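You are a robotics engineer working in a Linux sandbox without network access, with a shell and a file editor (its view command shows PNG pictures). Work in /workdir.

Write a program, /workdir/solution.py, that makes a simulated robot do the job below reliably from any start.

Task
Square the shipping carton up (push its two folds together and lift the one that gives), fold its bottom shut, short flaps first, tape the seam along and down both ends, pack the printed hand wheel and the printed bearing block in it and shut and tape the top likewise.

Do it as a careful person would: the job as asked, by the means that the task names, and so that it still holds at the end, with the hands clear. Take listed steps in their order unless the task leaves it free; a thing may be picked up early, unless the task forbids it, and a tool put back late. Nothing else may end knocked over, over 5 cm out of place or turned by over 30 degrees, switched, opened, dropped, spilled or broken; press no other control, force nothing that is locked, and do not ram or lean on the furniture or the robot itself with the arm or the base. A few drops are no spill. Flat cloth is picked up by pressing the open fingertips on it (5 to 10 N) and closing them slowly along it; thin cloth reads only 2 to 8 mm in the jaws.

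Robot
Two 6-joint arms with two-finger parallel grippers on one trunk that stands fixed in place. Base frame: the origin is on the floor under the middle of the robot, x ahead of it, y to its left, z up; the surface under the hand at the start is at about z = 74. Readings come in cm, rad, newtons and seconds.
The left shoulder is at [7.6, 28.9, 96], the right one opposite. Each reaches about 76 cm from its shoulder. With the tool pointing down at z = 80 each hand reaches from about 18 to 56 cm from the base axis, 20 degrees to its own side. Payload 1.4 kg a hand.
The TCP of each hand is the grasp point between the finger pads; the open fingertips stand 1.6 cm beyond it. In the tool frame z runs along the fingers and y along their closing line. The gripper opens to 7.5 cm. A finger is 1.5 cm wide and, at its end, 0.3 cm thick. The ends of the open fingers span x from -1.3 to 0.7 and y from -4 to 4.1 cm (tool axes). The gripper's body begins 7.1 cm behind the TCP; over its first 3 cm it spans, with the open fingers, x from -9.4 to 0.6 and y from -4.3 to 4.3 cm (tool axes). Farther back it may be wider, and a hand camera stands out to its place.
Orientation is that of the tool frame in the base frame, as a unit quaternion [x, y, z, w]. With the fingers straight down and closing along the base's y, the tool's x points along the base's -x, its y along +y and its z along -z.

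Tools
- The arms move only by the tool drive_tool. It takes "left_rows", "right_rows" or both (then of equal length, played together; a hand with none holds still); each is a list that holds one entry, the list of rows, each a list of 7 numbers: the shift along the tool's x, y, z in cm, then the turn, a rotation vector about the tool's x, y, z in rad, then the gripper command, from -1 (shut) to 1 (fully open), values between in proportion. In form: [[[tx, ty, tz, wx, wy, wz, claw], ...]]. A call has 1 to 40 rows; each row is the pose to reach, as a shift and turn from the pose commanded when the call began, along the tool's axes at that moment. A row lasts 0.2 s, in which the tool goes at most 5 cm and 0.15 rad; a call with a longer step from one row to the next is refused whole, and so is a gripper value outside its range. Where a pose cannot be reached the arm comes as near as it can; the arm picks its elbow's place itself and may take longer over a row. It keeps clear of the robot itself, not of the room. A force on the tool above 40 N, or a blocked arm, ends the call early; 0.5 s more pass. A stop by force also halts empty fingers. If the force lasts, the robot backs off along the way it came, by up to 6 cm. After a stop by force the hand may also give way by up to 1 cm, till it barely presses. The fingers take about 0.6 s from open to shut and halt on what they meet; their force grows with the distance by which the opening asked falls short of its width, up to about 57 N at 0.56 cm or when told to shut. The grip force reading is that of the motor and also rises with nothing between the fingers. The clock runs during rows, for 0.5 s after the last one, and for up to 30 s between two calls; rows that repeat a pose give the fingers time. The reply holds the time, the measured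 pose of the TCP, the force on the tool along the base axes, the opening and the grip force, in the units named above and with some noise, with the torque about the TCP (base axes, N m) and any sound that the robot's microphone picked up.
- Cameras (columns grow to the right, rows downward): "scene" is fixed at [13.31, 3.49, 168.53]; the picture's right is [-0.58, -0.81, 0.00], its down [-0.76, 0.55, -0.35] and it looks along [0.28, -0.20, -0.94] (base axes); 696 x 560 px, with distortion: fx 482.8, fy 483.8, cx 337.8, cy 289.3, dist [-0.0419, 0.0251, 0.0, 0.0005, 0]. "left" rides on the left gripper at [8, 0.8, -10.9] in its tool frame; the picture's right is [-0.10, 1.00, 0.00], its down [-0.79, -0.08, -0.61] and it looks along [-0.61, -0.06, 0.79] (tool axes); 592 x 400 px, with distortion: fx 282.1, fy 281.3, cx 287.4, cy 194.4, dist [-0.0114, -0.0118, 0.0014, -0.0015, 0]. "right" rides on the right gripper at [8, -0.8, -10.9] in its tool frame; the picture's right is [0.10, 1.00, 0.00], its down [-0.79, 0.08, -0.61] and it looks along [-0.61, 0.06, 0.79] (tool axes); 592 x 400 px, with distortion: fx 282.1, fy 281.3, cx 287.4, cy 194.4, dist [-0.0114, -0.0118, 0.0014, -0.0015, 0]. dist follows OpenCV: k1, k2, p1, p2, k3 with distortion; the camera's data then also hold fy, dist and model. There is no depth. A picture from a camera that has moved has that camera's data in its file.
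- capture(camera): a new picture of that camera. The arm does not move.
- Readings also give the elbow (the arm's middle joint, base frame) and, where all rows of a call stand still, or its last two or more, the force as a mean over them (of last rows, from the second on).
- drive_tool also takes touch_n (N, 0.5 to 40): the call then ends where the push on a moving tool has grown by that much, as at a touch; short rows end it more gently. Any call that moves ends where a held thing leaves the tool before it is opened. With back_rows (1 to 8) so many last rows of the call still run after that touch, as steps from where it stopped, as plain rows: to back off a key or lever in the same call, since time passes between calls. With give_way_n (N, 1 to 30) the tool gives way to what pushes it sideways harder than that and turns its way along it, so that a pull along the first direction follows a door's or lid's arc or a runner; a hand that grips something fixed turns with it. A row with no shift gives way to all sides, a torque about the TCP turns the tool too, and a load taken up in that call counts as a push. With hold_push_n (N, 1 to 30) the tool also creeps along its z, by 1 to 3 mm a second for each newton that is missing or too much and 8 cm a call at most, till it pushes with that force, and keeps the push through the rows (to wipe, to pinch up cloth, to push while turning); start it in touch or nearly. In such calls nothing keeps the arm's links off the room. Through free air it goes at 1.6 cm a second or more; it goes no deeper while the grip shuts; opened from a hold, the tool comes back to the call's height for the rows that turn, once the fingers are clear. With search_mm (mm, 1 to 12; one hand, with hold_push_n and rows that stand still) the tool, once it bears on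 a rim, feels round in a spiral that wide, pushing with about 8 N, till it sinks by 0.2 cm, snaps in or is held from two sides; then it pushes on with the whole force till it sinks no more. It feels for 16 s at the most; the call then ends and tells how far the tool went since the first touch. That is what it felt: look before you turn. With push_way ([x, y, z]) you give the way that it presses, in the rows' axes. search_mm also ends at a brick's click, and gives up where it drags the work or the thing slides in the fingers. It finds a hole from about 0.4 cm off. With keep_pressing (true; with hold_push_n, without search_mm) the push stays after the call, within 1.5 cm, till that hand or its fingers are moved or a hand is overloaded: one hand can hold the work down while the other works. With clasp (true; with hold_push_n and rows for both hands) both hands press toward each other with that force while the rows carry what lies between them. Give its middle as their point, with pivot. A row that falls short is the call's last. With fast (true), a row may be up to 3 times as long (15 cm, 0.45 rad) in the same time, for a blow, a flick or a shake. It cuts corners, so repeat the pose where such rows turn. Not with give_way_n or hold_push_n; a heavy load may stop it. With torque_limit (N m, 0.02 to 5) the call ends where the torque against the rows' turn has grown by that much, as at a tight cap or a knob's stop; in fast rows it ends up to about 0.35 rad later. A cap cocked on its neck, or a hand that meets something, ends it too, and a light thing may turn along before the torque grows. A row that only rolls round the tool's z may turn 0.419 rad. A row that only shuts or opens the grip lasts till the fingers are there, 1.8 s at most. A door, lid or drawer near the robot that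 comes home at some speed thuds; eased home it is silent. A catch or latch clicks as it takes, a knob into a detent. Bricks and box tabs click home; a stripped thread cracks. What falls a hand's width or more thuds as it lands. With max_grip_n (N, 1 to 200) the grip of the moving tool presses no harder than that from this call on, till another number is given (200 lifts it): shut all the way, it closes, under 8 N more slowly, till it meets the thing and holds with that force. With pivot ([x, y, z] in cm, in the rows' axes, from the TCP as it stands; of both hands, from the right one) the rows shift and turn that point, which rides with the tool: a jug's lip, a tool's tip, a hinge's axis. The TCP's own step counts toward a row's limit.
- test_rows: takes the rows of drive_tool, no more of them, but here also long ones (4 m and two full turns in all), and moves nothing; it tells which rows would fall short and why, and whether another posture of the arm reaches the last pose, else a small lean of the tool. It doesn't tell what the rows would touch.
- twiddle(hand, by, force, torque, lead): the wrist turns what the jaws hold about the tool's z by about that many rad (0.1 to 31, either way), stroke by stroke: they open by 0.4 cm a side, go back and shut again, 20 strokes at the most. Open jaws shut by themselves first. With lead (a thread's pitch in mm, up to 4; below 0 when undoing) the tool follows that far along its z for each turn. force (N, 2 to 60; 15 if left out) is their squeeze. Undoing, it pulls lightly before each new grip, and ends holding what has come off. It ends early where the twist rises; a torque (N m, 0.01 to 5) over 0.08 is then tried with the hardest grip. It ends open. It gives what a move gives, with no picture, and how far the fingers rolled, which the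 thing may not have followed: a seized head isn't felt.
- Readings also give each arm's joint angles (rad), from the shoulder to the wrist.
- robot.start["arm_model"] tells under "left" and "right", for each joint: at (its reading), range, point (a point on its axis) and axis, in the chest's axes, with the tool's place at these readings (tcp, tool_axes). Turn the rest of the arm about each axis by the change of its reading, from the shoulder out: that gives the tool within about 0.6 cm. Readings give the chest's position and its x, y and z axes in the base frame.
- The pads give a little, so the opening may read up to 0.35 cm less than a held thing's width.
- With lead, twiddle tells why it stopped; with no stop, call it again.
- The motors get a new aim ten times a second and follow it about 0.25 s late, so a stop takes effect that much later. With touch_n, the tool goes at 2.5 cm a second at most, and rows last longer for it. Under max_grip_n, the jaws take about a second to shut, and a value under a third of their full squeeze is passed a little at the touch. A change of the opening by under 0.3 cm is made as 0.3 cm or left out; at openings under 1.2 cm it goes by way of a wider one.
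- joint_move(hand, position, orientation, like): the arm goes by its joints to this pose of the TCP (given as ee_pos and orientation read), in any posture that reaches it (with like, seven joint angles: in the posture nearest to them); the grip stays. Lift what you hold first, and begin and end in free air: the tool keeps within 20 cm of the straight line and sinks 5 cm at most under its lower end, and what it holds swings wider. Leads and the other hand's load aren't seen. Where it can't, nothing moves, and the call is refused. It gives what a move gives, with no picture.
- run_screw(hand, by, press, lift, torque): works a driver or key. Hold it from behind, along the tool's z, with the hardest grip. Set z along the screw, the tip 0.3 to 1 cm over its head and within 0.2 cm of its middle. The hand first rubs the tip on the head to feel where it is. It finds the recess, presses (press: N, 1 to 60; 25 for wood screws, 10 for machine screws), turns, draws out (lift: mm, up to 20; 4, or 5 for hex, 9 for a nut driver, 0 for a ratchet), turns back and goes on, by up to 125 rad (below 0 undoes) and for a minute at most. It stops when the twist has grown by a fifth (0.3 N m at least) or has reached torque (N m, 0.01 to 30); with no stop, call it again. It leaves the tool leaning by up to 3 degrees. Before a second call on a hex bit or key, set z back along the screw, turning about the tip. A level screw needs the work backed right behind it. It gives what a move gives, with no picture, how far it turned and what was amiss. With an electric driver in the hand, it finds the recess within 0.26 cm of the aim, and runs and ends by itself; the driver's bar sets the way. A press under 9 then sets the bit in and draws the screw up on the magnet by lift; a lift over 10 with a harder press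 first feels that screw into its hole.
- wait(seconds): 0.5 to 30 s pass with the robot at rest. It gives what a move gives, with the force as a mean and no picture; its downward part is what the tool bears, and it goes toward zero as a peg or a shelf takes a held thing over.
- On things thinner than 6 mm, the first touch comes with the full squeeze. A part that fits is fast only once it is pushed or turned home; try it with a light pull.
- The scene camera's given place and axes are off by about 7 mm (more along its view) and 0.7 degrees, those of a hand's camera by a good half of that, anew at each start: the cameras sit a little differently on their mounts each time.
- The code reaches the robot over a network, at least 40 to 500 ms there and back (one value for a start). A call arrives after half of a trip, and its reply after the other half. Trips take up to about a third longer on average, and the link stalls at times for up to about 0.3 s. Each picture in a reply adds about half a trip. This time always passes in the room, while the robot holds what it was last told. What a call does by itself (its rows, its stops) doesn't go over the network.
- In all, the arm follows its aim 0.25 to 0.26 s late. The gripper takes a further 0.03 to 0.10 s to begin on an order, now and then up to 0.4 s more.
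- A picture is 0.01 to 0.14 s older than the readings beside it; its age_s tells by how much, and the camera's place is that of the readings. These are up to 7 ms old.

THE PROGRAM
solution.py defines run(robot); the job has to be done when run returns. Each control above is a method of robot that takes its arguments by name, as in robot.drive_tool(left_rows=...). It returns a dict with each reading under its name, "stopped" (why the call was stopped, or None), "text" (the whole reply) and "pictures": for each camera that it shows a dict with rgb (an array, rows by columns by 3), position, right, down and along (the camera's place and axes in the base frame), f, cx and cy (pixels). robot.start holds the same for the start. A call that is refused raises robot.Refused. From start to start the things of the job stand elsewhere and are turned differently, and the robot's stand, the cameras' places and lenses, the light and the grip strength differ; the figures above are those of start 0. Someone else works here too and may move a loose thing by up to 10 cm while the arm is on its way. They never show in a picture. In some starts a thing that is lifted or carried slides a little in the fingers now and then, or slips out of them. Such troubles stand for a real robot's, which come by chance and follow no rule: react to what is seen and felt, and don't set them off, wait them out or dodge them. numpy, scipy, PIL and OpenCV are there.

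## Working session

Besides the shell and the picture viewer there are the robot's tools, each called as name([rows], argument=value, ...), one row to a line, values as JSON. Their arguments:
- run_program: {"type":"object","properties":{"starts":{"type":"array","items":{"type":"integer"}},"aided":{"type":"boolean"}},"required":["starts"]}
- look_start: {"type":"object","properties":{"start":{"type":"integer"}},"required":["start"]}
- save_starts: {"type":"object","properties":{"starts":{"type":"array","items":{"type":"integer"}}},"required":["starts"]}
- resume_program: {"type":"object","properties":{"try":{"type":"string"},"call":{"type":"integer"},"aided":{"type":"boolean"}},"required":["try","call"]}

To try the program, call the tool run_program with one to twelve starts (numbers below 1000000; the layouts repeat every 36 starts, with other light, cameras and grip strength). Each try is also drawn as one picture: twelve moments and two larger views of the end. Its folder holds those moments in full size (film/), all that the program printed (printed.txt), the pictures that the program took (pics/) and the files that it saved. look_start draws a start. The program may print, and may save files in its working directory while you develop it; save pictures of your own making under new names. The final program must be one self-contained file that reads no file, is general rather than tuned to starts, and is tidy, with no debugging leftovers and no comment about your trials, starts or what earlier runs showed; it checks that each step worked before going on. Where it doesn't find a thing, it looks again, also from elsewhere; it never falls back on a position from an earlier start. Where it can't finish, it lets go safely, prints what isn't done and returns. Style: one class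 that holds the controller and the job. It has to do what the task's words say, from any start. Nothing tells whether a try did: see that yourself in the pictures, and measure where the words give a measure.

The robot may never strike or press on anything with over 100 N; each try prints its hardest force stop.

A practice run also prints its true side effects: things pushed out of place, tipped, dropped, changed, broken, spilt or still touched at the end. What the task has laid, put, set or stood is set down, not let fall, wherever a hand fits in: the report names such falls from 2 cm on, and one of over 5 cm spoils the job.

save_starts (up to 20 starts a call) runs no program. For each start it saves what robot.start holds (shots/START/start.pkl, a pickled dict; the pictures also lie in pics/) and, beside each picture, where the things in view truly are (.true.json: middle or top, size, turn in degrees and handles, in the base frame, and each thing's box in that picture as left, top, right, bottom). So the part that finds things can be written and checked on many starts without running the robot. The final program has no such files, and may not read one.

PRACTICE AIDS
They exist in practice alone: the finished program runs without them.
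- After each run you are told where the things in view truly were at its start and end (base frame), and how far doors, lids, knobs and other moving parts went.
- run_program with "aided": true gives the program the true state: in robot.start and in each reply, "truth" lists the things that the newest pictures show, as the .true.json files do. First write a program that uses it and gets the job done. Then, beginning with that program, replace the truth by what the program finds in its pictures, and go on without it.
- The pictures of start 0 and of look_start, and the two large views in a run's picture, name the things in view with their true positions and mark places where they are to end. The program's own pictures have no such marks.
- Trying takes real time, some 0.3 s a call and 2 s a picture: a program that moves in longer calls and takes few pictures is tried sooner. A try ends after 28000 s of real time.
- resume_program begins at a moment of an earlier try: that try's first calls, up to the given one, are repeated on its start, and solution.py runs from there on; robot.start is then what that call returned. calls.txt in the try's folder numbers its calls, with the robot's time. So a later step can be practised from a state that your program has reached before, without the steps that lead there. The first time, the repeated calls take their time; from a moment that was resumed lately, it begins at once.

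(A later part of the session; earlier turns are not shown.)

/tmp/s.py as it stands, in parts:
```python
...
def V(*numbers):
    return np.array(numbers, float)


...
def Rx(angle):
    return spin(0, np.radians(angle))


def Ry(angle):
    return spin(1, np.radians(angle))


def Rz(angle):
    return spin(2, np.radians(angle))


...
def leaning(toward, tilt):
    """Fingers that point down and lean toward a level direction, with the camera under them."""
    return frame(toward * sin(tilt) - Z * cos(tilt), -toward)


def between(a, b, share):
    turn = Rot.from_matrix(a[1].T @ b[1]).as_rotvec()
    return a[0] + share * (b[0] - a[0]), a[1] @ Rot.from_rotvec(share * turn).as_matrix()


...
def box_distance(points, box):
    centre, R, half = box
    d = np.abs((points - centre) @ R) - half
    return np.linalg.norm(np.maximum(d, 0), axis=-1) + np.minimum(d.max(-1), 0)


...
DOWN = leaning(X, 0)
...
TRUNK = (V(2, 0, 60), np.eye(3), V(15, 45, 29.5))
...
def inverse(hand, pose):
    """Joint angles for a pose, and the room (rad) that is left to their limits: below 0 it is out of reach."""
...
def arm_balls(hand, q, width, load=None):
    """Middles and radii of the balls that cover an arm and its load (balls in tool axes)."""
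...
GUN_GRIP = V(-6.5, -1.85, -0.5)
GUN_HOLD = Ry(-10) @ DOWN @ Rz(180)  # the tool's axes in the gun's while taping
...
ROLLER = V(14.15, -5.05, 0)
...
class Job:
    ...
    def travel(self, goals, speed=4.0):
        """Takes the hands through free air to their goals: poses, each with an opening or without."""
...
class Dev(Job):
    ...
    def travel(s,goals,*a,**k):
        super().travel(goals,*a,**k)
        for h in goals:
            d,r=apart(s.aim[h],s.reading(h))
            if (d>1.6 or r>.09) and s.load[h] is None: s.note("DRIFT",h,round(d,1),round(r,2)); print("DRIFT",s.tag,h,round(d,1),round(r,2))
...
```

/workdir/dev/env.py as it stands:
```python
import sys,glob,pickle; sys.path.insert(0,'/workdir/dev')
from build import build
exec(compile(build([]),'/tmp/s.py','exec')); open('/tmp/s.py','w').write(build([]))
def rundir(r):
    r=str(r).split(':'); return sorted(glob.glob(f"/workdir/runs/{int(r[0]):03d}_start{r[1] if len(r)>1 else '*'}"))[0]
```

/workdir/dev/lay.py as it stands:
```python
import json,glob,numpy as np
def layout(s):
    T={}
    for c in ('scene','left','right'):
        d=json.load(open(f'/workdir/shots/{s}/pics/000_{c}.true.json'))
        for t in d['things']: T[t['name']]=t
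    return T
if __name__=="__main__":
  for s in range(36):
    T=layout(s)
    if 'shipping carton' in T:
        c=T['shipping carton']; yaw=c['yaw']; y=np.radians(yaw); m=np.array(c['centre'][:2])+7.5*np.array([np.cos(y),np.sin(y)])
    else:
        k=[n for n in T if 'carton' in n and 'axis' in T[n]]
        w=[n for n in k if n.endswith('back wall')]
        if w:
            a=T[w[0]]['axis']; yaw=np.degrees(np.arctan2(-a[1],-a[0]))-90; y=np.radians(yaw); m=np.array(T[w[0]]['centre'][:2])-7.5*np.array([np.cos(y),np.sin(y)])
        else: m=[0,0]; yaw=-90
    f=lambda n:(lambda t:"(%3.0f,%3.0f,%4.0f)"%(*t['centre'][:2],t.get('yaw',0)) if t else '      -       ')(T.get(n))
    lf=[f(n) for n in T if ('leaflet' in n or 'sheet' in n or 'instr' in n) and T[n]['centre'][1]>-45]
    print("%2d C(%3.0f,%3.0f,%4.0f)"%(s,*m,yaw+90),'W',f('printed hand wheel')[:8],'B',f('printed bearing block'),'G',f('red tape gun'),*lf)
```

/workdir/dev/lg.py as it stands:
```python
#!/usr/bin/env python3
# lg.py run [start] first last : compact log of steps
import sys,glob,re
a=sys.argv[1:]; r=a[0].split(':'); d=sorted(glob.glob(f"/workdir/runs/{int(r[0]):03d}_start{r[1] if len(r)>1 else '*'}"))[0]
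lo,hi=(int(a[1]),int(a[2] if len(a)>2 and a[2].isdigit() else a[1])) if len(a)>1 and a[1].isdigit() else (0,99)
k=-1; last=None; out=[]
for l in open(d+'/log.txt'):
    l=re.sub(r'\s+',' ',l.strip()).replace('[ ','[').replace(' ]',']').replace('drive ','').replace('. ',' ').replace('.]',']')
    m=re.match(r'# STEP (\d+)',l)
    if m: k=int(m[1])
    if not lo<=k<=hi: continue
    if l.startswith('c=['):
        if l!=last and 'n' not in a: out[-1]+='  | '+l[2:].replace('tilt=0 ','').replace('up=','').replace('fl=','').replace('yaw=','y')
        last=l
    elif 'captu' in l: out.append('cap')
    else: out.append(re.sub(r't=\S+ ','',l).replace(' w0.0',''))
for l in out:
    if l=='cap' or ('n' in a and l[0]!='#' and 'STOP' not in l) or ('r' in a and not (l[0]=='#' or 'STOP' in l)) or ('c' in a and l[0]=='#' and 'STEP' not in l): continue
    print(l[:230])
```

resume_program(try="066_start27", call=235, aided=true)

```text
start 27: the program ran to its end; ended at 833 s after 102 calls; force stops 0; side effects: post carton front top is still touched; tape gun is still touched; picture: runs/067_start27/film.png
truly, at the start (base frame, cm): shipping carton middle [43.2, -5.5, 74.2], turned -90.0 degrees; printed hand wheel middle [33.0, 9.2, 75.5], turned 38.0 degrees; shipping carton inside top [39.0, -5.5, 81.8], turned -90.0 degrees; printed bearing block middle [57.3, 16.7, 75.7], turned 49.0 degrees; shipping carton back bottom flap middle [34.6, -20.5, 75.1], turned to 0.0 degrees (shut 90.0, open 0.0); shipping carton front bottom flap middle [34.6, -5.5, 74.2], turned to 0.0 degrees (shut 90.0, open 0.0); shipping carton left bottom flap middle [35.0, -2.5, 74.8], turned to 0.0 degrees (shut 90.0, open 0.0); shipping carton back wall middle [43.2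, -20.5, 75.1], turned to 178.0 degrees (shut 90.0, open 0.0); shipping carton left wall middle [43.2, -2.5, 74.8], turned to 2.0 degrees (shut 90.0, open 0.0); shipping carton back top flap middle [51.8, -20.5, 75.1], turned to 0.0 degrees (shut 90.0, open 0.0); shipping carton front top flap middle [51.8, -5.5, 74.2], turned to 0.0 degrees (shut 90.0, open 0.0); shipping carton left top flap middle [51.4, -2.5, 74.8], turned to 0.0 degrees (shut 90.0, open 0.0); red tape gun middle [46.6, -44.1, 76.9], turned 10.0 degrees
truly, at the end (base frame, cm): shipping carton middle [34.9, -12.7, 79.0], turned 149.0 degrees; printed bearing block middle [36.6, -1.3, 76.4], turned -27.0 degrees; shipping carton front top flap middle [36.8, -9.5, 83.8], turned to 90.6 degrees (shut 90.0, open 0.0); shipping carton back top flap middle [40.6, -2.7, 83.8], turned to 90.2 degrees (shut 90.0, open 0.0); red tape gun middle [27.8, 1.1, 95.7], turned -31.0 degrees; shipping carton right top flap middle [32.8, -2.5, 83.2], turned to 93.0 degrees (shut 90.0, open 0.0); shipping carton right wall middle [29.5, -0.6, 79.0], turned to 88.8 degrees (shut 90.0, open 0.0); carton leaflet middle [76.6, -15.0, 87.3], turned -90.0 degrees
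truly, parts that move: shipping carton back bottom flap turns from 90 (shut) to 0 (open) degrees: 0 at the start, 0 to 90.5 on the way, 90.2 at the end; shipping carton front bottom flap turns from 90 (shut) to 0 (open) degrees: 0 at the start, 0 to 90.4 on the way, 90.2 at the end; shipping carton left bottom flap turns from 90 (shut) to 0 (open) degrees: 0 at the start, 0 to 92.5 on the way, 89.9 at the end; shipping carton back wall turns from 90 (shut) to 0 (open) degrees: 178 at the start, 91.1 to 178 on the way, 91.1 at the end; shipping carton left wall turns from 90 (shut) to 0 (open) degrees: 2 at the start, 2 to 88.9 on the way, 88.9 at the end; shipping carton back top flap turns from 90 (shut) to 0 (open) degrees: 0 at the start, -0.2 to 90.5 on the way, 90.2 at the end; shipping carton front top flap turns from 90 (shut) to 0 (open) degrees: 0 at the start, -5.3 to 90.6 on the way, 90.6 at the end; shipping carton left top flap turns from 90 (shut) to 0 (open) degrees: 0 at the start, -1.5 to 159.1 on the way, 94.8 at the end
[328] drive t=823.6 r5 [ 14.7   9.3 100.8] F[ 0.2 -2.3 -3.5] w2.18 
  # TEXT right hand out of reach, approached as far as the arm can: row 4 (row 4: the arm would meet the robot's body; short by 0.9 cm and 0.0 rad)
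[329] drive t=824.4 r2 [ 14.7   9.3 100.8] F[ 1.2 -1.4 -4. ] w2.18 
  # TEXT right hand out of reach, approached as far as the arm can: row 1 (row 1: the arm would meet the robot's body; short by 0.7 cm and 0.0 rad)
[330] drive t=825.2 r6 [ 14.6   9.3 100.6] F[-0.5 -1.7 -3.7] w2.18 
  # TEXT right hand out of reach, approached as far as the arm can: row 1 (row 1: the arm would meet the robot's body; short by 0.4 cm and 0.0 rad)
[331] drive t=826.0 r7 [ 14.6   9.3 100.6] F[-0.5 -1.3 -3.1] w2.18 
  # TEXT right hand out of reach, approached as far as the arm can: row 1 (row 1: the arm would meet the robot's body; short by 0.7 cm and 0.0 rad)
[332] drive t=826.8 r4 [ 14.6   9.3 100.6] F[ 0.  -1.2 -2.9] w2.18 
  # TEXT right hand out of reach, approached as far as the arm can: row 1 (row 1: the arm would meet the robot's body; short by 0.5 cm and 0.0 rad)
[333] drive t=827.6 r6 [ 14.6   9.3 100.6] F[-0.3 -0.5 -2.6] w2.18 
  # TEXT right hand out of reach, approached as far as the arm can: row 1 (row 1: the arm would meet the robot's body; short by 0.7 cm and 0.0 rad)
FAIL 20 tape call 336: Trouble('the gun does not meet the carton') @ tape:1056 > tape_near_wall:1130 > feel:1237 > feel:1020
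```

```bash
cd /workdir && python3 dev/lg.py 67 15 19 c | cut -c1-200;  python3 dev/lg.py 67 20 22 r | cut -c1-200
```

```text
# STEP 15 turn
[236] l22 [30.1 48 97] F[1.4 1 0.2] w6.58
[237] r17 [33.5 -0.3 94.3] F[-1.7 -2 -0.6] w4.87  | [36.3 -8.3 79] +t y178 sh=89 91 90 90 90|- 1 -2 -
cap  | [36.3 -8.3 79] +t y178 sh=89 91 90 - 90|-2 1 -2 -0
[239] r5 [35.4 -0.3 90] F[-0.5 1.5 1.4] w4.87
[240] r5 [35.5 -0.2 89.9] F[-1.1 -2.3 0.7] w0.28  | [36.5 -8.9 79] +t y179 sh=89 91 90 - 90|-2 -2 -2 -0
[241] r22 [31.4 -7 90] F[-2.3 -0.9 -1.2] w0.28  | [39 -7.1 79.1] +t y-91 tilt=1 sh=89 90 90 - 90|-2 1 -2 -0
[242] r5 [31.3 -7 90] F[-0.8 -0.3 0.1] w4.93  | [39 -7.1 79] +t y-91 sh=89 90 90 - 90|-1 1 -1 -0
[243] r4 [31.3 -9 94.1] F[0.1 1.3 -1.5] w4.93
[244] r15 [29.1 -23.7 98] F[-2.4 0 -1] w4.93
cap  | [39 -7.1 79] +t y-91 sh=89 90 90 90 90|-1 1 -1 -0
# STEP 16 fold short
[246] l20 [39.1 8.7 90.2] F[-2.2 -0.1 -0.5] w1.54 r20 [38.7 -23 90.4] F[0.1 0.6 0.1] w1.54
[248] l25 [38.7 2.8 81.7] F[-1.5 -2.5 3] w1.51 r25 [38.3 -16.4 81.8] F[-0.5 3.8 8.2] w1.51  | [39 -7.5 79] +t y-91 sh=89 90 90 90 90|159 1 157 -0
[249] wait t=637.9  | [39 -7.5 79] +t y-91 sh=89 90 90 90 90|159 1 158 -0
[250] l14 [39.1 4.5 90.9] F[1.6 -0.7 -0.5] w1.54 r14 [38.8 -18.8 90.6] F[1.8 1 -0.7] w1.54  | [39 -7.5 79] +t y-91 sh=89 90 90 90 90|94 1 93 -0
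[251] l12 [46.5 19.2 86] F[-2.6 0.7 0.2] w1.54
cap  | [39 -7.5 79] +t y-91 sh=89 90 90 - 90|94 1 93 -0
# STEP 17 turn back
[253] r20 [30 -48 96.8] F[0.4 -0.9 -0.8] w1.54  | [39 -7.5 79] +t y-91 sh=89 - 90 - 90|- 1 93 -0
[254] l22 [31.5 -3.4 94.5] F[-1.9 1.8 -1] w4.93  | [39 -7.5 79] +t y-91 sh=89 90 90 - 90|94 1 93 -0
cap  | [39 -7.5 79] +t y-91 sh=89 - - - -|94 1 93 -0
[256] l5 [31.3 -5.3 90.1] F[1.1 0.2 1.2] w4.93
[257] l5 [31.1 -5.3 90] F[-0.4 0.2 0.3] w0.28  | [39.5 -8.2 79] +t y-96 sh=89 - - - -|94 -5 93 -0
[258] l22 [34.1 -11.2 90.3] F[-0.9 3.2 2.6] w0.28  | [38.9 -5.5 79.6] +t y-28 tilt=3 sh=89 - - - -|94 -4 93 -0
[259] l5 [34.3 -11.5 90.1] F[-0.8 4.4 0.2] w4.93  | [38.9 -5.6 79] +t y-29 sh=89 - - - -|94 -1 93 -0
[260] l4 [32.4 -10.8 94] F[-0.5 0.4 -0.3] w4.93
[261] l15 [46.5 19.2 86.4] F[-0.1 -0.1 0.5] w4.93
cap  | [38.9 -5.6 79] +t y-28 sh=89 90 - - 90|94 - 93 -0
# STEP 18 fold long
[263] l18 [44.7 5.8 90.5] F[0 -0.2 -1] w1.54 r18 [32.5 -17 90.6] F[1.5 0 0.4] w1.54  | [38.9 -5.6 79] +t y-29 sh=89 90 90 - 90|94 -1 93 -0
[265] l19 [41.1 -1.3 85.7] F[2.2 2.7 14.6] w1.54 r19 [37 -9.1 85.8] F[-0.3 -0.8 12.1] w1.54  | [38.8 -6.2 79] +t y-31 sh=89 90 90 - 90|94 90 93 90
[266] wait t=707.1
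[267] l11 [43.4 3.2 91] F[-6.4 1.4 -0.1] w1.54 r11 [34.2 -14.3 90.9] F[2.1 1.1 -0.6] w1.54  | [38.8 -6.2 79] +t y-31 sh=89 90 90 - 90|94 53 93 53
[268] l18 [46.5 19.1 85.9] F[2.3 -1 0.6] w1.54 r18 [38 -30.1 86.2] F[0.5 -0.4 0.5] w1.54
# STEP 19 ready gun
# STEP 20 tape
# SEEN c=[38.8 -6.2 79] up=+t yaw=-31 tilsh=89 fl=- - - -|94 53 93 53 WANT c=[38.8 -6.2 79] up=+t yaw=-31 tilsh=89 fl=90 90|90 53
# ROLL [7.5 -11.3 -3] 86 [0 2.5 0] read [8.1 -10.8 -2.4] true~ [8.5 -10.9 -2.5] as 0.0
# FEEL 0.48
# ROLL [7.5 -13.8 -3] 86 [0 0 0] read [7.4 -13.4 -3.2] true~ [7.4 -13.3 -3.3] as 0.0
# ROLL [14.6 0 -5.5] 88 [0 0 0] read [14.3 0.3 -5.4] true~ [14.8 0.5 -6.1] as 0.5
# ROLL [12.1 0 -5.5] 88 [-2.5 -0 -0] read [12.5 0.2 -5.6] true~ [12.7 0.3 -6.5] as 0.5
# FEEL -0.48
# ROLL [12.5 0 -5.6] 88 [-4.5 -0 -0] read [13.1 -0.1 -5.4] true~ [12.9 0 -6.5] as 0.5 RIP
# ROLL [12.5 0 -4] 88 [-4.5 -0 -0] read [13 -0 -4.4] true~ [12.9 0 -5.4] as 0.5 RIP
# ROLL [12.5 0 -2.4] 88 [-4.5 -0 -0] read [13 -0 -2.6] true~ [12.9 0.1 -3.7] as 0.5 RIP SNAP
# ROLL [12.5 0 -1] 88 [-4.5 -0 -0] read [13 -0.1 -1.2] true~ [12.8 0 -2.2] as 0.5 RIP
# ROLL [13.1 0 -0.8] 88 [0 0 0] read [13.1 0.2 -0.4] true~ [13.4 0.6 -1.2] as 0.5
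# ROLL [12.5 0 2.8] 86 [0 0 0] read [12.4 0.1 2.9] true~ [13 0.4 2.1] as 0.5
# ROLL [7.5 0 2.6] 83 [0 0 0] read [7.5 -0 2.5] true~ [8.1 0.3 1.8] as 0.5
# ROLL [7.5 0 1] 83 [0 0 0] read [8.4 0.9 2.2] true~ [8.9 1.2 1.2] as 0.5
# ROLL [7.5 0 1] 83 [-0 -0 -3.5] read [8.5 0.7 2.4] true~ [8.9 0.9 1.1] as 0.5 RIP
# ROLL [7.5 0 2.4] 83 [-0 -0 -7] read [6.8 -1.1 2.4] true~ [7.2 -1 1.1] as 0.5 RIP
# ROLL [8.3 0 2.4] 83 [-0 -0 -7] read [7.3 -0.6 2.3] true~ [7.5 -0.3 1.1] as 0.5 RIP
# ROLL [9 0 2.4] 83 [-0 -0 -7] read [8 -0.3 2.3] true~ [8.3 -0.1 1.1] as 0.5
# ROLL [9.6 0 2.4] 83 [-0 -0 -7] read [8.9 -0.2 2.2] true~ [9.2 0.1 1.1] as 0.5
# ROLL [10.1 0 2.4] 83 [-0 -0 -7] read [9.6 -0.1 2.2] true~ [9.9 0.2 1.1] as 0.5 RIP
# ROLL [7.5 0 2.4] 82 [-0 -0 -7] read [9.3 0.2 2.4] true~ [9.7 0.2 1.1] as 0.5
# ROLL [6.6 0 2.4] 81 [-0 -0 -7] read [7.5 0.2 2.5] true~ [8 0.2 1.1] as 0.5 RIP
# ROLL [5.7 0 2.5] 80 [-0 -0 -7] read [5.9 -0.1 2.6] true~ [6.3 -0 1.1] as 0.5 RIP
# ROLL [4.8 0 2.6] 80 [-0 -0 -7] read [4.9 -0 2.6] true~ [5.4 -0.2 1.2] as 0.5 RIP
# ROLL [3.9 0 2.6] 79 [-0 -0 -7] read [3.9 0.1 2.6] true~ [4.3 -0.1 1.1] as 0.5
# ROLL [3 0 2.6] 78 [-0 -0 -7] read [3.1 0.2 2.7] true~ [3.7 -0 1.1] as 0.5 RIP
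# ROLL [2.1 0 2.7] 76 [-0 -0 -7] read [2.1 -0.1 2.8] true~ [2.7 -0.3 1.1] as 0.5
# ROLL [1.2 0 2.8] 73 [-0 -0 -7] read [1.1 -0.2 2.9] true~ [1.7 -0.4 1.2] as 0.5 RIP
# ROLL [0.3 0 2.9] 71 [-0 -0 -7] read [0.3 0 3] true~ [1 -0.3 1.2] as 0.5
# ROLL [-0.6 0 3] 69 [-0 -0 -7] read [-0.8 -0 3] true~ [-0 -0.3 1.2] as 0.5 RIP
# ROLL [-1.5 0 3] 66 [-0 -0 -7] read [-1.4 -0.1 3.1] true~ [-0.6 -0.4 1.2] as 0.5
# ROLL [-2.4 0 3.1] 64 [-0 -0 -7] read [-2.3 -0.2 3] true~ [-1.4 -0.5 1.2] as 0.5
# ROLL [-3.3 0 3] 61 [-0 -0 -7] read [-3.2 -0.1 3] true~ [-2.3 -0.2 1.2] as 0.5 RIP
# ROLL [-4.2 0 3] 59 [-0 -0 -7] read [-4.1 -0 2.9] true~ [-3.1 -0.1 1.2] as 0.5
# ROLL [-5.1 0 2.9] 56 [-0 -0 -7] read [-5 -0.1 2.8] true~ [-4 -0.1 1.1] as 0.5 RIP
# ROLL [-6 0 2.8] 53 [-0 -0 -7] read [-6 -0.1 2.7] true~ [-4.9 -0.1 1.1] as 0.5
# ROLL [-6.9 0 2.7] 50 [-0 -0 -7] read [-6.9 -0.2 2.7] true~ [-5.8 0 1.1] as 0.5 RIP
# ROLL [-7.8 0 2.7] 48 [-0 -0 -7] read [-7.8 0 2.5] true~ [-6.6 0.3 1.1] as 0.5
# ROLL [-8.7 0 2.5] 45 [-0 -0 -7] read [-8.8 -0.1 2.5] true~ [-7.6 0.5 0.9] as 0.5 RIP
# ROLL [-9.6 0 2.5] 42 [-0 -0 -7] read [-9.6 -0.2 2.4] true~ [-8.4 0.5 1] as 0.5
# ROLL [-9 0 1.7] 42 [-0 -0 -3] read [-9.2 0.7 2.2] true~ [-8.2 1.6 0.9] as 0.5
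# ROLL [-9.2 0 1.7] 40 [0 0 0] read [-9.6 0.5 1.9] true~ [-8.3 1.2 0.8] as 0.5
# ROLL [-11.7 0 2.3] 36 [-1 -0 -0] read [-12.8 0.6 1.7] true~ [-11.4 1.6 0.7] as 0.5
# TEXT right hand out of reach, approached as far as the arm can: row 4 (row 4: the arm would meet the robot's body; short by 0.9 cm and 0.0 rad)
# TEXT right hand out of reach, approached as far as the arm can: row 1 (row 1: the arm would meet the robot's body; short by 0.7 cm and 0.0 rad)
# ROLL [-15 0 1.7] 35 [-1 -0 -0] read [-14.1 0.5 1.3] true~ [-12.9 1.5 0] as 0.5
# TEXT right hand out of reach, approached as far as the arm can: row 1 (row 1: the arm would meet the robot's body; short by 0.4 cm and 0.0 rad)
# ROLL [-15 0 -1.7] 35 [-0 -0 -1] read [-14.1 0.6 2] true~ [-13 1.4 -0.1] as 0.5
# TEXT right hand out of reach, approached as far as the arm can: row 1 (row 1: the arm would meet the robot's body; short by 0.7 cm and 0.0 rad)
# TEXT right hand out of reach, approached as far as the arm can: row 1 (row 1: the arm would meet the robot's body; short by 0.5 cm and 0.0 rad)
# ROLL [-16.2 0 1.7] 35 [-1 -0 -0] read [-13.2 0.5 1.1] true~ [-12.9 1.4 -0.1] as 0.5
# TEXT right hand out of reach, approached as far as the arm can: row 1 (row 1: the arm would meet the robot's body; short by 0.7 cm and 0.0 rad)
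# ROLL [-16.2 0 -1.7] 35 [-0 -0 -1] read [-13.3 0.8 1.8] true~ [-13 1.4 -0.1] as 0.5
# ROLL [-12.7 0 -1.7] 35 [2.5 0 0] read [-7.4 -0.8 2.7] true~ [-7.2 -0.1 1] as 0.5 RIP SNAP
# ROLL [-11.2 0 -1.7] 35 [2.5 0 0] read [-4.4 0.2 2.8] true~ [-4.3 0.7 0.8] as 0.5 RIP
# ROLL [-9.7 0 -1.7] 35 [2.5 0 0] read [-2.8 0.3 2.9] true~ [-2.6 0.8 0.9] as 0.5 RIP
```

View /workdir/runs/067_start27/film.png

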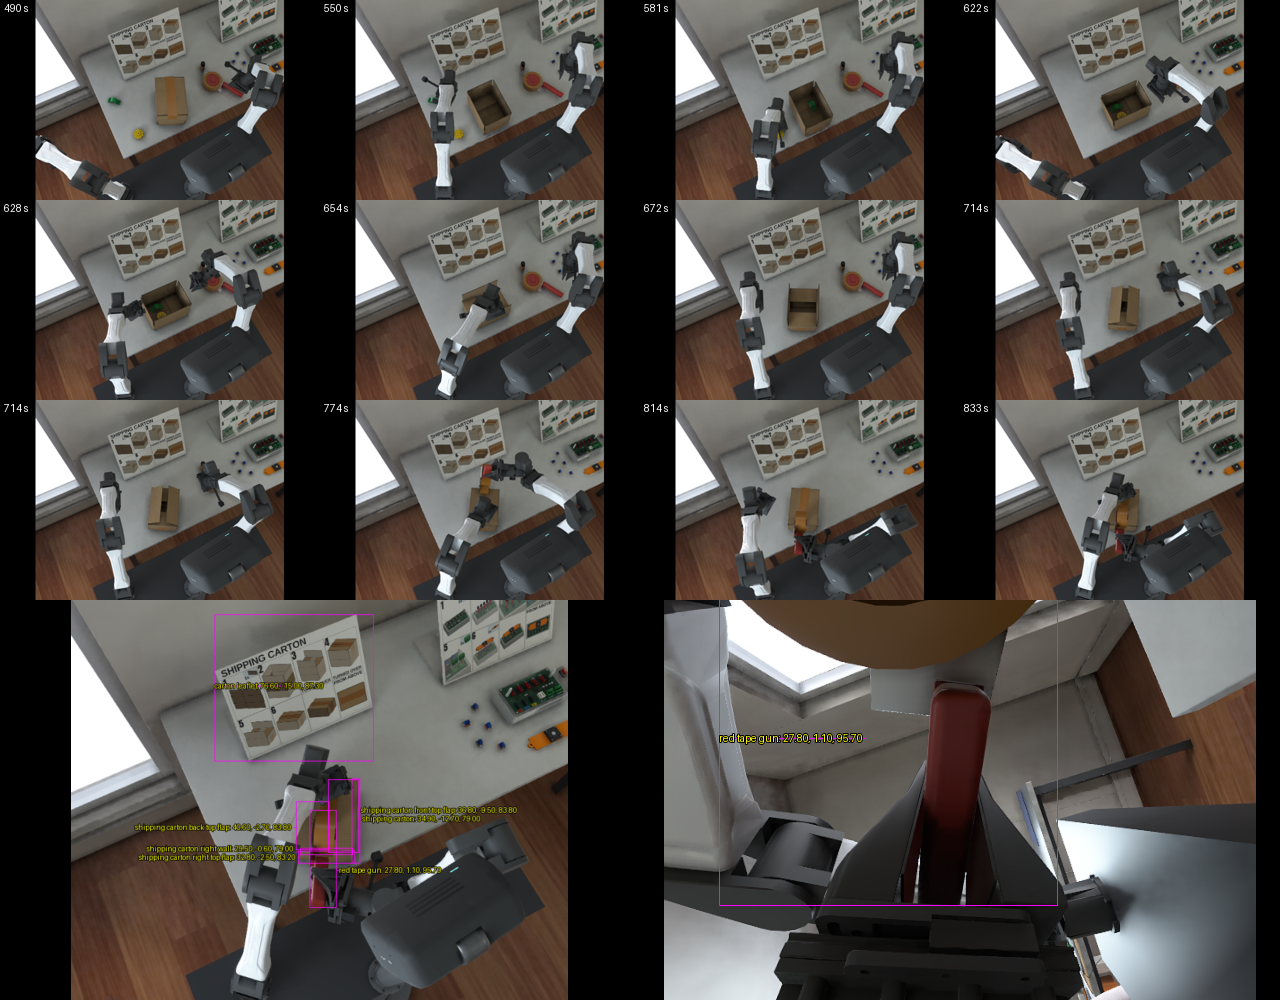

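```bash
cd /workdir && cat > dev/x2.py <<'E'
class Exp(Aided):
    def main(s):
        s.tag="exp"; out=[]
        s.travel({"left":(V(25,60,100),Rz(60)@DOWN)})
        s.travel({"right":(V(32,-12,104),Rz(35)@leaning(X,20))})
        p0,R0=s.aim["right"]; rng=np.random.default_rng(1); n=0
        while n<260:
            p=V(rng.uniform(0,22),rng.uniform(-12,16),rng.uniform(86,112)); R=Rz(rng.uniform(20,110))@leaning(X,rng.uniform(10,90))@Rz(rng.uniform(-100,100))
            way=[between((p0,R0),(p,R),f) for f in np.linspace(0,1,21)[1:]]
            if min(inverse("right",w)[1] for w in way)<0.05: continue
            n+=1
            rows=[[*map(float,R0.T@(a-p0)),*map(float,Rot.from_matrix(R0.T@B).as_rotvec()),1.0] for a,B in way]
            try: r=s.robot.r.test_rows(right_rows=[rows])
            except s.robot.Refused as e: print(e); continue
            if n<4: print(r["text"][:700])
            out.append((way,r["text"]))
        pickle.dump(out,open("probe.pkl","wb"))
E
python3 dev/build.py cls=Exp exp=x2
```

```text
(no output)
```

run_program(starts=[27], aided=true)

```text
start 27: the program crashed; ended at 0 s after 0 calls; force stops 0; side effects: none; picture: runs/068_start27/film.png
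truly, at the start (base frame, cm): shipping carton middle [43.2, -5.5, 74.2], turned -90.0 degrees; printed hand wheel middle [33.0, 9.2, 75.5], turned 38.0 degrees; shipping carton inside top [39.0, -5.5, 81.8], turned -90.0 degrees; printed bearing block middle [57.3, 16.7, 75.7], turned 49.0 degrees; shipping carton back bottom flap middle [34.6, -20.5, 75.1], turned to 0.0 degrees (shut 90.0, open 0.0); shipping carton front bottom flap middle [34.6, -5.5, 74.2], turned to 0.0 degrees (shut 90.0, open 0.0); shipping carton left bottom flap middle [35.0, -2.5, 74.8], turned to 0.0 degrees (shut 90.0, open 0.0); shipping carton back wall middle [43.2, -20.5, 75.1], turned to 178.0 degrees (shut 90.0, open 0.0); shipping carton left wall middle [43.2, -2.5, 74.8], turned to 2.0 degrees (shut 90.0, open 0.0); shipping carton back top flap middle [51.8, -20.5, 75.1], turned to 0.0 degrees (shut 90.0, open 0.0); shipping carton front top flap middle [51.8, -5.5, 74.2], turned to 0.0 degrees (shut 90.0, open 0.0); shipping carton left top flap middle [51.4, -2.5, 74.8], turned to 0.0 degrees (shut 90.0, open 0.0); red tape gun middle [46.6, -44.1, 76.9], turned 10.0 degrees
truly, at the end (base frame, cm): shipping carton middle [43.2, -5.5, 74.2], turned -90.0 degrees; printed hand wheel middle [33.0, 9.2, 75.5], turned 38.0 degrees; shipping carton inside top [39.0, -5.5, 81.8], turned -90.0 degrees; printed bearing block middle [57.3, 16.7, 75.7], turned 49.0 degrees; shipping carton back bottom flap middle [34.6, -20.5, 75.1], turned to 0.0 degrees (shut 90.0, open 0.0); shipping carton front bottom flap middle [34.6, -5.5, 74.2], turned to 0.0 degrees (shut 90.0, open 0.0); shipping carton left bottom flap middle [35.0, -2.5, 74.8], turned to 0.0 degrees (shut 90.0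, open 0.0); shipping carton back wall middle [43.2, -20.5, 75.1], turned to 178.0 degrees (shut 90.0, open 0.0); shipping carton left wall middle [43.2, -2.5, 74.8], turned to 2.0 degrees (shut 90.0, open 0.0); shipping carton back top flap middle [51.8, -20.5, 75.1], turned to 0.0 degrees (shut 90.0, open 0.0); shipping carton front top flap middle [51.8, -5.5, 74.2], turned to 0.0 degrees (shut 90.0, open 0.0); shipping carton left top flap middle [51.4, -2.5, 74.8], turned to 0.0 degrees (shut 90.0, open 0.0); red tape gun middle [46.6, -44.1, 76.9], turned 10.0 degrees
truly, parts that move: shipping carton back bottom flap turns from 90 (shut) to 0 (open) degrees: 0 at the start, 0 to 0 on the way, 0 at the end; shipping carton front bottom flap turns from 90 (shut) to 0 (open) degrees: 0 at the start, 0 to 0 on the way, 0 at the end; shipping carton left bottom flap turns from 90 (shut) to 0 (open) degrees: 0 at the start, 0 to 0 on the way, 0 at the end; shipping carton back wall turns from 90 (shut) to 0 (open) degrees: 178 at the start, 178 to 178 on the way, 178 at the end; shipping carton left wall turns from 90 (shut) to 0 (open) degrees: 2 at the start, 2 to 2 on the way, 2 at the end; shipping carton back top flap turns from 90 (shut) to 0 (open) degrees: 0 at the start, 0 to 0 on the way, 0 at the end; shipping carton front top flap turns from 90 (shut) to 0 (open) degrees: 0 at the start, 0 to 0 on the way, 0 at the end; shipping carton left top flap turns from 90 (shut) to 0 (open) degrees: 0 at the start, 0 to 0 on the way, 0 at the end
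Traceback (most recent call last):
  File "solution.py", line 1302, in run
    job.main()
    ~~~~~~~~^^
  File "solution.py", line 1307, in main
    s.travel({"left":(V(25,60,100),Rz(60)@DOWN)})
    ~~~~~~~~^^^^^^^^^^^^^^^^^^^^^^^^^^^^^^^^^^^^^
  File "solution.py", line 1216, in travel
    super().travel(goals,*a,**k)
    ~~~~~~~~~~~~~~^^^^^^^^^^^^^^
  File "solution.py", line 385, in travel
    raise Trouble("a pose is out of reach")
<run_path>.Trouble: a pose is out of reach
```

```bash
cd /workdir && sed -i 's/V(25,60,100),Rz(60)@DOWN/V(30,48,97),Rz(35)@DOWN/; s/V(32,-12,104),Rz(35)@leaning(X,20)/V(32,-10,100),Rz(35)@leaning(X,40)/' dev/x2.py && python3 - <<'E'
exec(open('/workdir/dev/env.py').read())
print(inverse("right",(V(32,-10,100),Rz(35)@leaning(X,40))))
E
python3 dev/build.py cls=Exp exp=x2
```

```text
(array([ 0.7, -0.2,  2.1,  0.6,  1.6,  0. ]), np.float64(0.9166424898019556))
```

run_program(starts=[27])

```text
start 27: the program ran to its end; ended at 24 s after 262 calls; force stops 0; side effects: none; picture: runs/069_start27/film.png
truly, at the start (base frame, cm): shipping carton middle [43.2, -5.5, 74.2], turned -90.0 degrees; printed hand wheel middle [33.0, 9.2, 75.5], turned 38.0 degrees; shipping carton inside top [39.0, -5.5, 81.8], turned -90.0 degrees; printed bearing block middle [57.3, 16.7, 75.7], turned 49.0 degrees; shipping carton back bottom flap middle [34.6, -20.5, 75.1], turned to 0.0 degrees (shut 90.0, open 0.0); shipping carton front bottom flap middle [34.6, -5.5, 74.2], turned to 0.0 degrees (shut 90.0, open 0.0); shipping carton left bottom flap middle [35.0, -2.5, 74.8], turned to 0.0 degrees (shut 90.0, open 0.0); shipping carton back wall middle [43.2, -20.5, 75.1], turned to 178.0 degrees (shut 90.0, open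 0.0); shipping carton left wall middle [43.2, -2.5, 74.8], turned to 2.0 degrees (shut 90.0, open 0.0); shipping carton back top flap middle [51.8, -20.5, 75.1], turned to 0.0 degrees (shut 90.0, open 0.0); shipping carton front top flap middle [51.8, -5.5, 74.2], turned to 0.0 degrees (shut 90.0, open 0.0); shipping carton left top flap middle [51.4, -2.5, 74.8], turned to 0.0 degrees (shut 90.0, open 0.0); red tape gun middle [46.6, -44.1, 76.9], turned 10.0 degrees
truly, at the end (base frame, cm): shipping carton middle [43.2, -5.5, 74.2], turned -90.0 degrees; printed hand wheel middle [33.0, 9.2, 75.5], turned 38.0 degrees; shipping carton inside top [39.0, -5.5, 81.8], turned -90.0 degrees; printed bearing block middle [57.3, 16.7, 75.7], turned 49.0 degrees; shipping carton front bottom flap middle [34.6, -5.5, 74.2], turned to 0.0 degrees (shut 90.0, open 0.0); shipping carton left bottom flap middle [35.0, -2.5, 74.8], turned to 0.0 degrees (shut 90.0, open 0.0); shipping carton back bottom flap middle [34.6, -20.5, 75.1], turned to 0.0 degrees (shut 90.0, open 0.0); shipping carton left wall middle [43.2, -2.5, 74.8], turned to 2.0 degrees (shut 90.0, open 0.0); shipping carton back wall middle [43.2, -20.5, 75.1], turned to 178.0 degrees (shut 90.0, open 0.0); shipping carton left top flap middle [51.4, -2.5, 74.8], turned to 0.0 degrees (shut 90.0, open 0.0); shipping carton front top flap middle [51.8, -5.5, 74.2], turned to 0.0 degrees (shut 90.0, open 0.0); shipping carton back top flap middle [51.8, -20.5, 75.1], turned to 0.0 degrees (shut 90.0, open 0.0); red tape gun middle [46.6, -44.1, 76.9], turned 10.0 degrees
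truly, parts that move: shipping carton back bottom flap turns from 90 (shut) to 0 (open) degrees: 0 at the start, 0 to 0 on the way, 0 at the end; shipping carton front bottom flap turns from 90 (shut) to 0 (open) degrees: 0 at the start, 0 to 0 on the way, 0 at the end; shipping carton left bottom flap turns from 90 (shut) to 0 (open) degrees: 0 at the start, 0 to 0 on the way, 0 at the end; shipping carton back wall turns from 90 (shut) to 0 (open) degrees: 178 at the start, 178 to 178 on the way, 178 at the end; shipping carton left wall turns from 90 (shut) to 0 (open) degrees: 2 at the start, 2 to 2 on the way, 2 at the end; shipping carton back top flap turns from 90 (shut) to 0 (open) degrees: 0 at the start, 0 to 0 on the way, 0 at the end; shipping carton front top flap turns from 90 (shut) to 0 (open) degrees: 0 at the start, 0 to 0 on the way, 0 at the end; shipping carton left top flap turns from 90 (shut) to 0 (open) degrees: 0 at the start, 0 to 0 on the way, 0 at the end
every row is in reach
every row is in reach
every row is in reach
```

```bash
cd /workdir && python3 - <<'E'
exec(open('/workdir/dev/env.py').read())
P=pickle.load(open(rundir(69)+'/probe.pkl','rb'))
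from collections import Counter
print(Counter(re.sub(r'[\d.]+','N',t)[:150] for w,t in P).most_common(6))
print([t for w,t in P if 'body' in t][:2])
free=[];hit=[]
for w,t in P:
    m=re.search(r'row (\d+): the arm would meet the robot.s body',t)
    if m:
        k=int(m[1])-1; hit.append(w[k]); free+=w[:k]
    elif 'every' in t: free+=w
B=lambda ps: arm_balls("right",np.array([inverse("right",p)[0] for p in ps]),7.5)
F,r=B(free); H,_=B(hit); print(len(F),len(H))
F=F[:,9:];H=H[:,9:];r=r[9:]
# per height: min radial distance of free balls
for z in range(84,130,4):
    m=(abs(F[...,2]-z)<2); d=(np.hypot(F[...,0],F[...,1])-r)[m]
    print(z,len(d),d.min().round(1) if len(d) else None, (F[...,0]-r)[m&(abs(F[...,1])<8)].min().round(1) if (m&(abs(F[...,1])<8)).any() else None)
for h in H[:40]:
    d=np.hypot(h[:,0],h[:,1])-r; k=d.argmin(); j=(h[:,2]-r).argmin(); print(round(d[k],1),h[k],'low',h[j],round(h[j,2]-r[j],1))
pickle.dump((F,H,r),open('/tmp/fh.pkl','wb'))
E
```

```text
[('every row is in reach', 183), ("right hand would fall short: row N, N (row N: the arm would meet the robot's body; short by N cm and N rad; no clear posture reaches the last pose fro", 21), ("right hand would fall short: row N (row N: the arm would meet the robot's body; short by N cm and N rad; no clear posture reaches the last pose from h", 18), ("right hand would fall short: row N, N, N (row N: the arm would meet the robot's body; short by N cm and N rad; no clear posture reaches the last pose ", 11), ("right hand would fall short: row N, N, N, N, N (row N: the arm would meet the robot's body; short by N cm and N rad; no clear posture reaches the last", 11), ("right hand would fall short: row N, N, N, N (row N: the arm would meet the robot's body; short by N cm and N rad; no clear posture reaches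 the last po", 7)]
["right hand would fall short: row 18, 19, 20 (row 18: the arm would meet the robot's body; short by 1.5 cm and 0.017 rad; no clear posture reaches the last pose from here; it does with the tool turned by [0.14, 0.454, 0.209] rad about the base axes)", "right hand would fall short: row 18, 19, 20 (row 18: the arm would meet the robot's body; short by 0.8 cm and 0.017 rad; no clear posture reaches the last pose from here)"]
4962 77
84 25 16.8 16.8
88 461 -0.9 -2.1
92 2473 0.3 -1.7
96 8507 0.1 -5.5
100 21918 -1.7 -7.2
104 33011 -2.2 -5.6
108 33863 -2.2 -5.7
112 21114 -1.6 -9.0
116 10108 -2.2 -5.4
120 5748 -1.8 -2.9
124 1384 -0.3 -2.6
128 310 2.5 -0.5
-0.8 [ -1.2  -0.8 112. ] low [  8.2   6.1 101.2] 100.4
-1.1 [  1.1   0.2 103.4] low [  5.3 -10.6  95.3] 93.1
1.1 [ 0.4 -2.9 99.6] low [ 5.  -9.1 92. ] 91.2
5.1 [ 6.8  0.7 92.8] low [13.5 -0.5 86.1] 85.3
-1.8 [  1.1   2.2 121.7] low [  7.2  13.1 103. ] 102.2
1.6 [  5.1   2.6 107.7] low [ 6.  10.7 86.5] 85.7
-1.2 [ -0.9   0.4 101.1] low [ 5.3 14.7 98.3] 97.5
-0.8 [ 1.1 -1.  98.7] low [ 6.6 -1.7 89.1] 88.3
-0.9 [ 0.7 -1.2 98.4] low [ 3.6 -3.5 88. ] 87.2
-0.2 [ -0.5  -1.5 105.7] low [ 6.5 -3.4 95. ] 94.2
17.8 [ 14.9 -11.1  86.1] low [ 27.1 -21.9  86.3] 84.1
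0.4 [  1.9  -1.2 102. ] low [ 3.9 -3.8 91.7] 90.9
9.4 [ 7.8 -8.6 90.5] low [16.5  3.1 84.2] 83.4
0.2 [ -1.6  -1.8 112.4] low [ 11.3  -1.9 103.1] 102.3
-1.3 [  0.5  -0.9 103.8] low [ 6.8 -1.5 92.8] 92.0
-1.0 [  0.3   0.7 103.7] low [ 6.4 -1.5 95.3] 94.5
-0.5 [  2.8  -1.7 114.8] low [ 7.3 -2.5 94.1] 93.3
-1.7 [  0.5  -2.  121.9] low [ 12.8  -3.8 104.9] 104.1
-3.1 [  0.3  -1.  120.5] low [ 3.2  1.9 98.5] 97.7
1.4 [  2.5  -2.7 100.5] low [ 5.9 -2.9 88.3] 87.5
3.6 [  1.4   7.7 110.7] low [ 0.1 12.8 88.3] 87.5
1.0 [  3.6   3.7 104. ] low [ 5.1 -0.5 86.7] 84.5
1.1 [-1.1  3.2 87.7] low [-1.1  3.2 87.7] 85.5
0.5 [  0.   -2.3 102.1] low [ 3.5 -6.  90.2] 89.4
-1.3 [ -0.1   0.4 102.3] low [ -2.6 -13.6  99.5] 97.3
-0.6 [ 2.6 -0.4 99.5] low [ 7.9  7.  90.7] 89.9
1.2 [ 3.2  1.2 87.6] low [ 3.2  1.2 87.6] 85.4
-2.1 [  0.9   1.9 113.7] low [ 3.8  7.9 91.8] 91.0
-2.3 [  1.   -1.1 107.7] low [11.4 -4.3 93.2] 91.0
2.7 [  4.2  -5.  116. ] low [ 8.7  1.2 96.6] 95.8
-1.7 [ -0.    0.1 101. ] low [ 7.5 -0.6 93.5] 92.7
-1.6 [ -0.6   0.1 114. ] low [  8.1   5.7 101.9] 101.1
-0.2 [ -0.9  -1.4 112.3] low [  1.4 -16.5 104.3] 102.1
-0.2 [ -1.4  -1.4 107.5] low [ 13.1   4.6 104.9] 104.1
-1.0 [  2.6   1.1 115.2] low [13.5  2.  98.1] 97.3
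-0.2 [ 2.7 -1.7 96.2] low [ 5.3  6.1 90. ] 88.2
-0.6 [ -0.1  -1.1 115.2] low [  1.5  -5.1 107.1] 106.3
2.3 [  1.9   5.8 110.8] low [ 8.  10.7 94. ] 93.2
-1.5 [  0.1  -0.3 111.5] low [  1.    1.6 101. ] 100.2
-2.8 [  0.9   1.1 112.8] low [ 8.7  1.7 91.6] 90.8
```

```bash
cd /workdir && python3 - <<'E'
exec(open('/workdir/dev/env.py').read())
F,H,r=pickle.load(open('/tmp/fh.pkl','rb'))
from scipy.optimize import differential_evolution
def room(B,x):
    cx,rad,top,front=x
    a=np.hypot(B[...,0]-cx,B[...,1])-rad-r
    b=box_distance(B,(V((front-13)/2,0,(top+30)/2),np.eye(3),V((front+13)/2,45,(top-30)/2)))-r
    return np.minimum(a,b).min(-1)
F2=F[room(F,(-4,4,88,17))<5]
f=lambda x: 3*np.maximum(-room(F2,x),0).sum()/10+np.maximum(room(H,x),0).sum()
res=differential_evolution(f,[(-12,0),(1,10),(82,92),(10,20)],seed=1,maxiter=40); print(res.x,res.fun); print(np.sort(room(H,res.x)).round(1)); print(np.sort(room(F2,res.x))[:30])
for yaw in (-31,-21):
  for x0 in (38.8,41,43):
    G=Rz(yaw)@Ry(35)@Rx(90); p=V(x0,-6.2,84)+Rz(yaw)@V(-15,0.5,1.7)+G@(GUN_GRIP-ROLLER); R=G@GUN_HOLD
    q,m=inverse("right",(p,R)); B,rr=arm_balls("right",q,2.2); d=np.hypot(B[:,0]-res.x[0],B[:,1])-rr-res.x[1]; print(yaw,x0,p,round(m,2),d.min().round(1),B[d.argmin()], box_distance(B,TRUNK)[4:].min().round(1))
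E
```

```text
[-6.4  4.7 86.  15.9] 17.13762569744221
[-2.4 -2.3 -2.3 -2.2 -2.1 -2.1 -1.8 -1.8 -1.7 -1.6 -1.6 -1.6 -1.6 -1.6 -1.5 -1.5 -1.5 -1.3 -1.3 -1.3 -1.3 -1.2 -1.2 -1.1 -1.1 -1.1 -1.1 -1.  -1.  -1.  -1.  -0.9 -0.8 -0.8 -0.8 -0.8 -0.7 -0.7 -0.7
 -0.7 -0.7 -0.6 -0.6 -0.6 -0.6 -0.6 -0.6 -0.6 -0.5 -0.5 -0.5 -0.4 -0.4 -0.4 -0.4 -0.4 -0.4 -0.4 -0.3 -0.3 -0.3 -0.2 -0.2 -0.1  0.   0.1  0.2  0.4  0.4  0.4  0.4  0.9  1.5  1.6  2.   2.   2.2]
[-2.4 -1.5 -1.1 -0.9 -0.8 -0.8 -0.7 -0.6 -0.5 -0.5 -0.5 -0.5 -0.5 -0.5 -0.5 -0.4 -0.4 -0.4 -0.3 -0.3 -0.3 -0.3 -0.2 -0.2 -0.2 -0.2 -0.2 -0.1 -0.1 -0.1]
-31 38.8 [ 13.5  10.1 100.2] 0.6 -1.8 [  0.3   0.7 110.2] 7.8
-31 41 [ 15.7  10.1 100.2] 0.58 0.5 [  2.5   0.7 110.2] 7.8
-31 43 [ 17.7  10.1 100.2] 0.57 2.5 [  4.6   0.6 110.3] 7.8
-21 38.8 [ 11.1   5.5 100.2] 0.35 0.2 [ -0.3  -6.1 110.3] 7.8
-21 41 [ 13.3   5.5 100.2] 0.33 2.0 [  2.   -6.2 110.3] 7.8
-21 43 [ 15.3   5.5 100.2] 0.32 3.7 [  4.1  -6.2 110.3] 7.8
```

```bash
cd /workdir && python3 dev/lg.py 63 10 10 r | cut -c1-120 | sed 's/-0 /0 /g; s/# ROLL //' | awk 'NR<19 || NR>38'; grep -c . runs/063*/log.txt; grep "heard" runs/067*/log.txt | sed 's/.*heard/heard/' | sort | uniq -c
```

```text
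# STEP 10 tape
# SEEN c=[39.8 -11.2 86.4] up=-t yaw=-21 tilsh=87 fl=93 53 94 53|- 0 0 - WANT c=[39.8 -11.2 86.6] up=-t yaw=-21 tilsh=87
[7.5 -11.3 -3] 86 [0 2.5 0] read [7.6 -10.5 -2.5] true~ [7.9 -10.7 -1.8] as 0.0
[7.5 -9.8 -3] 86 [0 2.5 0] read [7.8 -9.3 -2.7] true~ [7.9 -10 -2.1] as 0.0
# FEEL 1.92
[7.5 -13.8 -3] 86 [0 0 0] read [7.3 -13.3 -3.3] true~ [7.5 -13.7 -2.5] as 0.0
[14.6 0 -5.5] 88 [0 0 0] read [14.8 0.2 -5.7] true~ [15.2 1.4 -5.4] as 1.9
[12.1 0 -5.5] 88 [-2.5 0 -0] read [13 0 -5.3] true~ [12.9 1.1 -5.3] as 1.9
# FEEL -0.9
[13 0 -5.6] 88 [-4.5 0 -0] read [13.4 0 -5.6] true~ [13 1 -5.7] as 1.9
[13 0 -4] 88 [-4.5 0 -0] read [13.4 0 -4.4] true~ [13.1 1 -4.4] as 1.9 RIP
[13 0 -2.4] 88 [-4.5 0 -0] read [13.4 0.1 -2.5] true~ [13.1 1 -2.5] as 1.9 RIP
[13 0 -1] 88 [-4.5 0 -0] read [13.4 0 -1] true~ [13.1 1 -1.1] as 1.9 RIP
[13.6 0 -0.8] 88 [0 0 0] read [13.4 0 -0.5] true~ [13.8 1.2 -0.2] as 1.9
[13 0 2.8] 86 [0 0 0] read [12.8 0 2.8] true~ [13.1 1.3 3] as 1.9
[8 0 2.6] 83 [0 0 0] read [8 -0.2 2.6] true~ [8.4 1 2.7] as 1.9
[8 0 1] 83 [0 0 0] read [8.5 0.3 1.6] true~ [8.8 1.5 1.7] as 1.9
[8 0 1] 83 [0 0 -3.5] read [7.9 -0.3 1.1] true~ [8.1 1 1.1] as 1.9 RIP
[-5.5 0 2.3] 54 [0 0 -7] read [-5.6 -0.2 2.3] true~ [-5.3 -1.1 1.2] as 1.9 RIP
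[-6.4 0 2.3] 52 [0 0 -7] read [-6.5 -0.1 2.3] true~ [-6.2 -0.9 1.2] as 1.9
[-7.3 0 2.3] 49 [0 0 -7] read [-7.2 -0.1 2.3] true~ [-6.8 -0.8 1.1] as 1.9 RIP
[-8.2 0 2.3] 46 [0 0 -7] read [-8.3 -0.2 2.1] true~ [-8 -0.7 1] as 1.9
[-9.1 0 2.1] 43 [0 0 -7] read [-9 -0.1 2] true~ [-8.6 -0.6 1] as 1.9
[-8.6 0 1.3] 42 [0 0 -3] read [-9 0.6 1.7] true~ [-8.6 0.3 1] as 1.9
[-8.8 0 1.3] 40 [0 0 0] read [-9.2 0.6 1.4] true~ [-8.8 0.6 1] as 1.9
[-11.3 0 1.9] 36 [-1 0 -0] read [-12.5 0.6 1.4] true~ [-12 0.5 1] as 1.9
[-14.6 0 1.3] 35 [-1 0 -0] read [-14.7 0.1 1.1] true~ [-14.3 0.1 0.6] as 1.9
[-14.6 0 -2.1] 35 [0 0 -1] read [-14.1 -0.6 -2.3] true~ [-13.6 -0.7 -2.8] as 1.9
[-12.3 0 -2.1] 35 [2.5 0 0] read [-13.2 0.9 -2.3] true~ [-12.8 -0.4 -2.7] as 1.9 RIP
# FEEL -0.96
[-13.2 0 -1.3] 36 [4.2 0 -1] read [-13.4 -0.4 -1.5] true~ [-13 -1.5 -1.9] as 1.9
[-13.2 0 -2.7] 36 [4.2 0 -1] read [-13.4 -0.1 -2.4] true~ [-12.9 -1.1 -2.8] as 1.9
[-13.2 0 -4.1] 36 [4.2 0 -1] read [-13.4 0.1 -3.7] true~ [-12.9 -1 -4.1] as 1.9
[-13.2 0 -5.3] 36 [4.2 0 -1] read [-13.5 0 -5.3] true~ [-12.9 -1.1 -5.7] as 1.9 RIP
[-13.2 0 -5.3] 36 [4.2 0 -1] read [-13.4 -0.4 -5.6] true~ [-12.9 -1 -6] as 2.7
[-13.2 0 -4.1] 36 [4.2 0 -1] read [-13.3 -0.4 -4.9] true~ [-12.9 -0.8 -5.2] as 2.7
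[-13.2 0 -2.7] 36 [4.2 0 -1] read [-13.2 -0.2 -3] true~ [-12.9 -0.7 -3.3] as 2.7 RIP
[-13.2 0 -1.3] 36 [4.2 0 -1] read [-13.2 -0.3 -1.4] true~ [-12.9 -0.6 -1.7] as 2.7 RIP
[-13.2 0 -1.3] 36 [4.2 0 -1] read [-13.1 -0.2 -1.4] true~ [-12.8 -0.6 -1.7] as 2.7
[-13.2 0 -2.7] 36 [4.2 0 -1] read [-13.1 0.5 -1.9] true~ [-12.9 -0.1 -2.3] as 2.7
[-13.2 0 -4.1] 36 [4.2 0 -1] read [-13.2 0.4 -3.6] true~ [-12.9 -0.3 -4.1] as 2.7 RIP
[-13.2 0 -5.3] 36 [4.2 0 -1] read [-13.2 0.3 -5] true~ [-12.8 -0.3 -5.4] as 2.7 RIP
[-15.7 0 -5.7] 50 [0 0 0] read [-15.2 0 -5.2] true~ [-15.1 -0.6 -5.7] as 2.7
# SEEN c=[40.1 -10.7 86.4] up=-t yaw=-23 tilsh=89 fl=92 - - 90|-1 - - - WANT c=[39.8 -11.2 86.6] up=-t yaw=-21 tilsh=87 
251
     19 heard: rip
      1 heard: rip, snap
      1 heard: snap, rip
```

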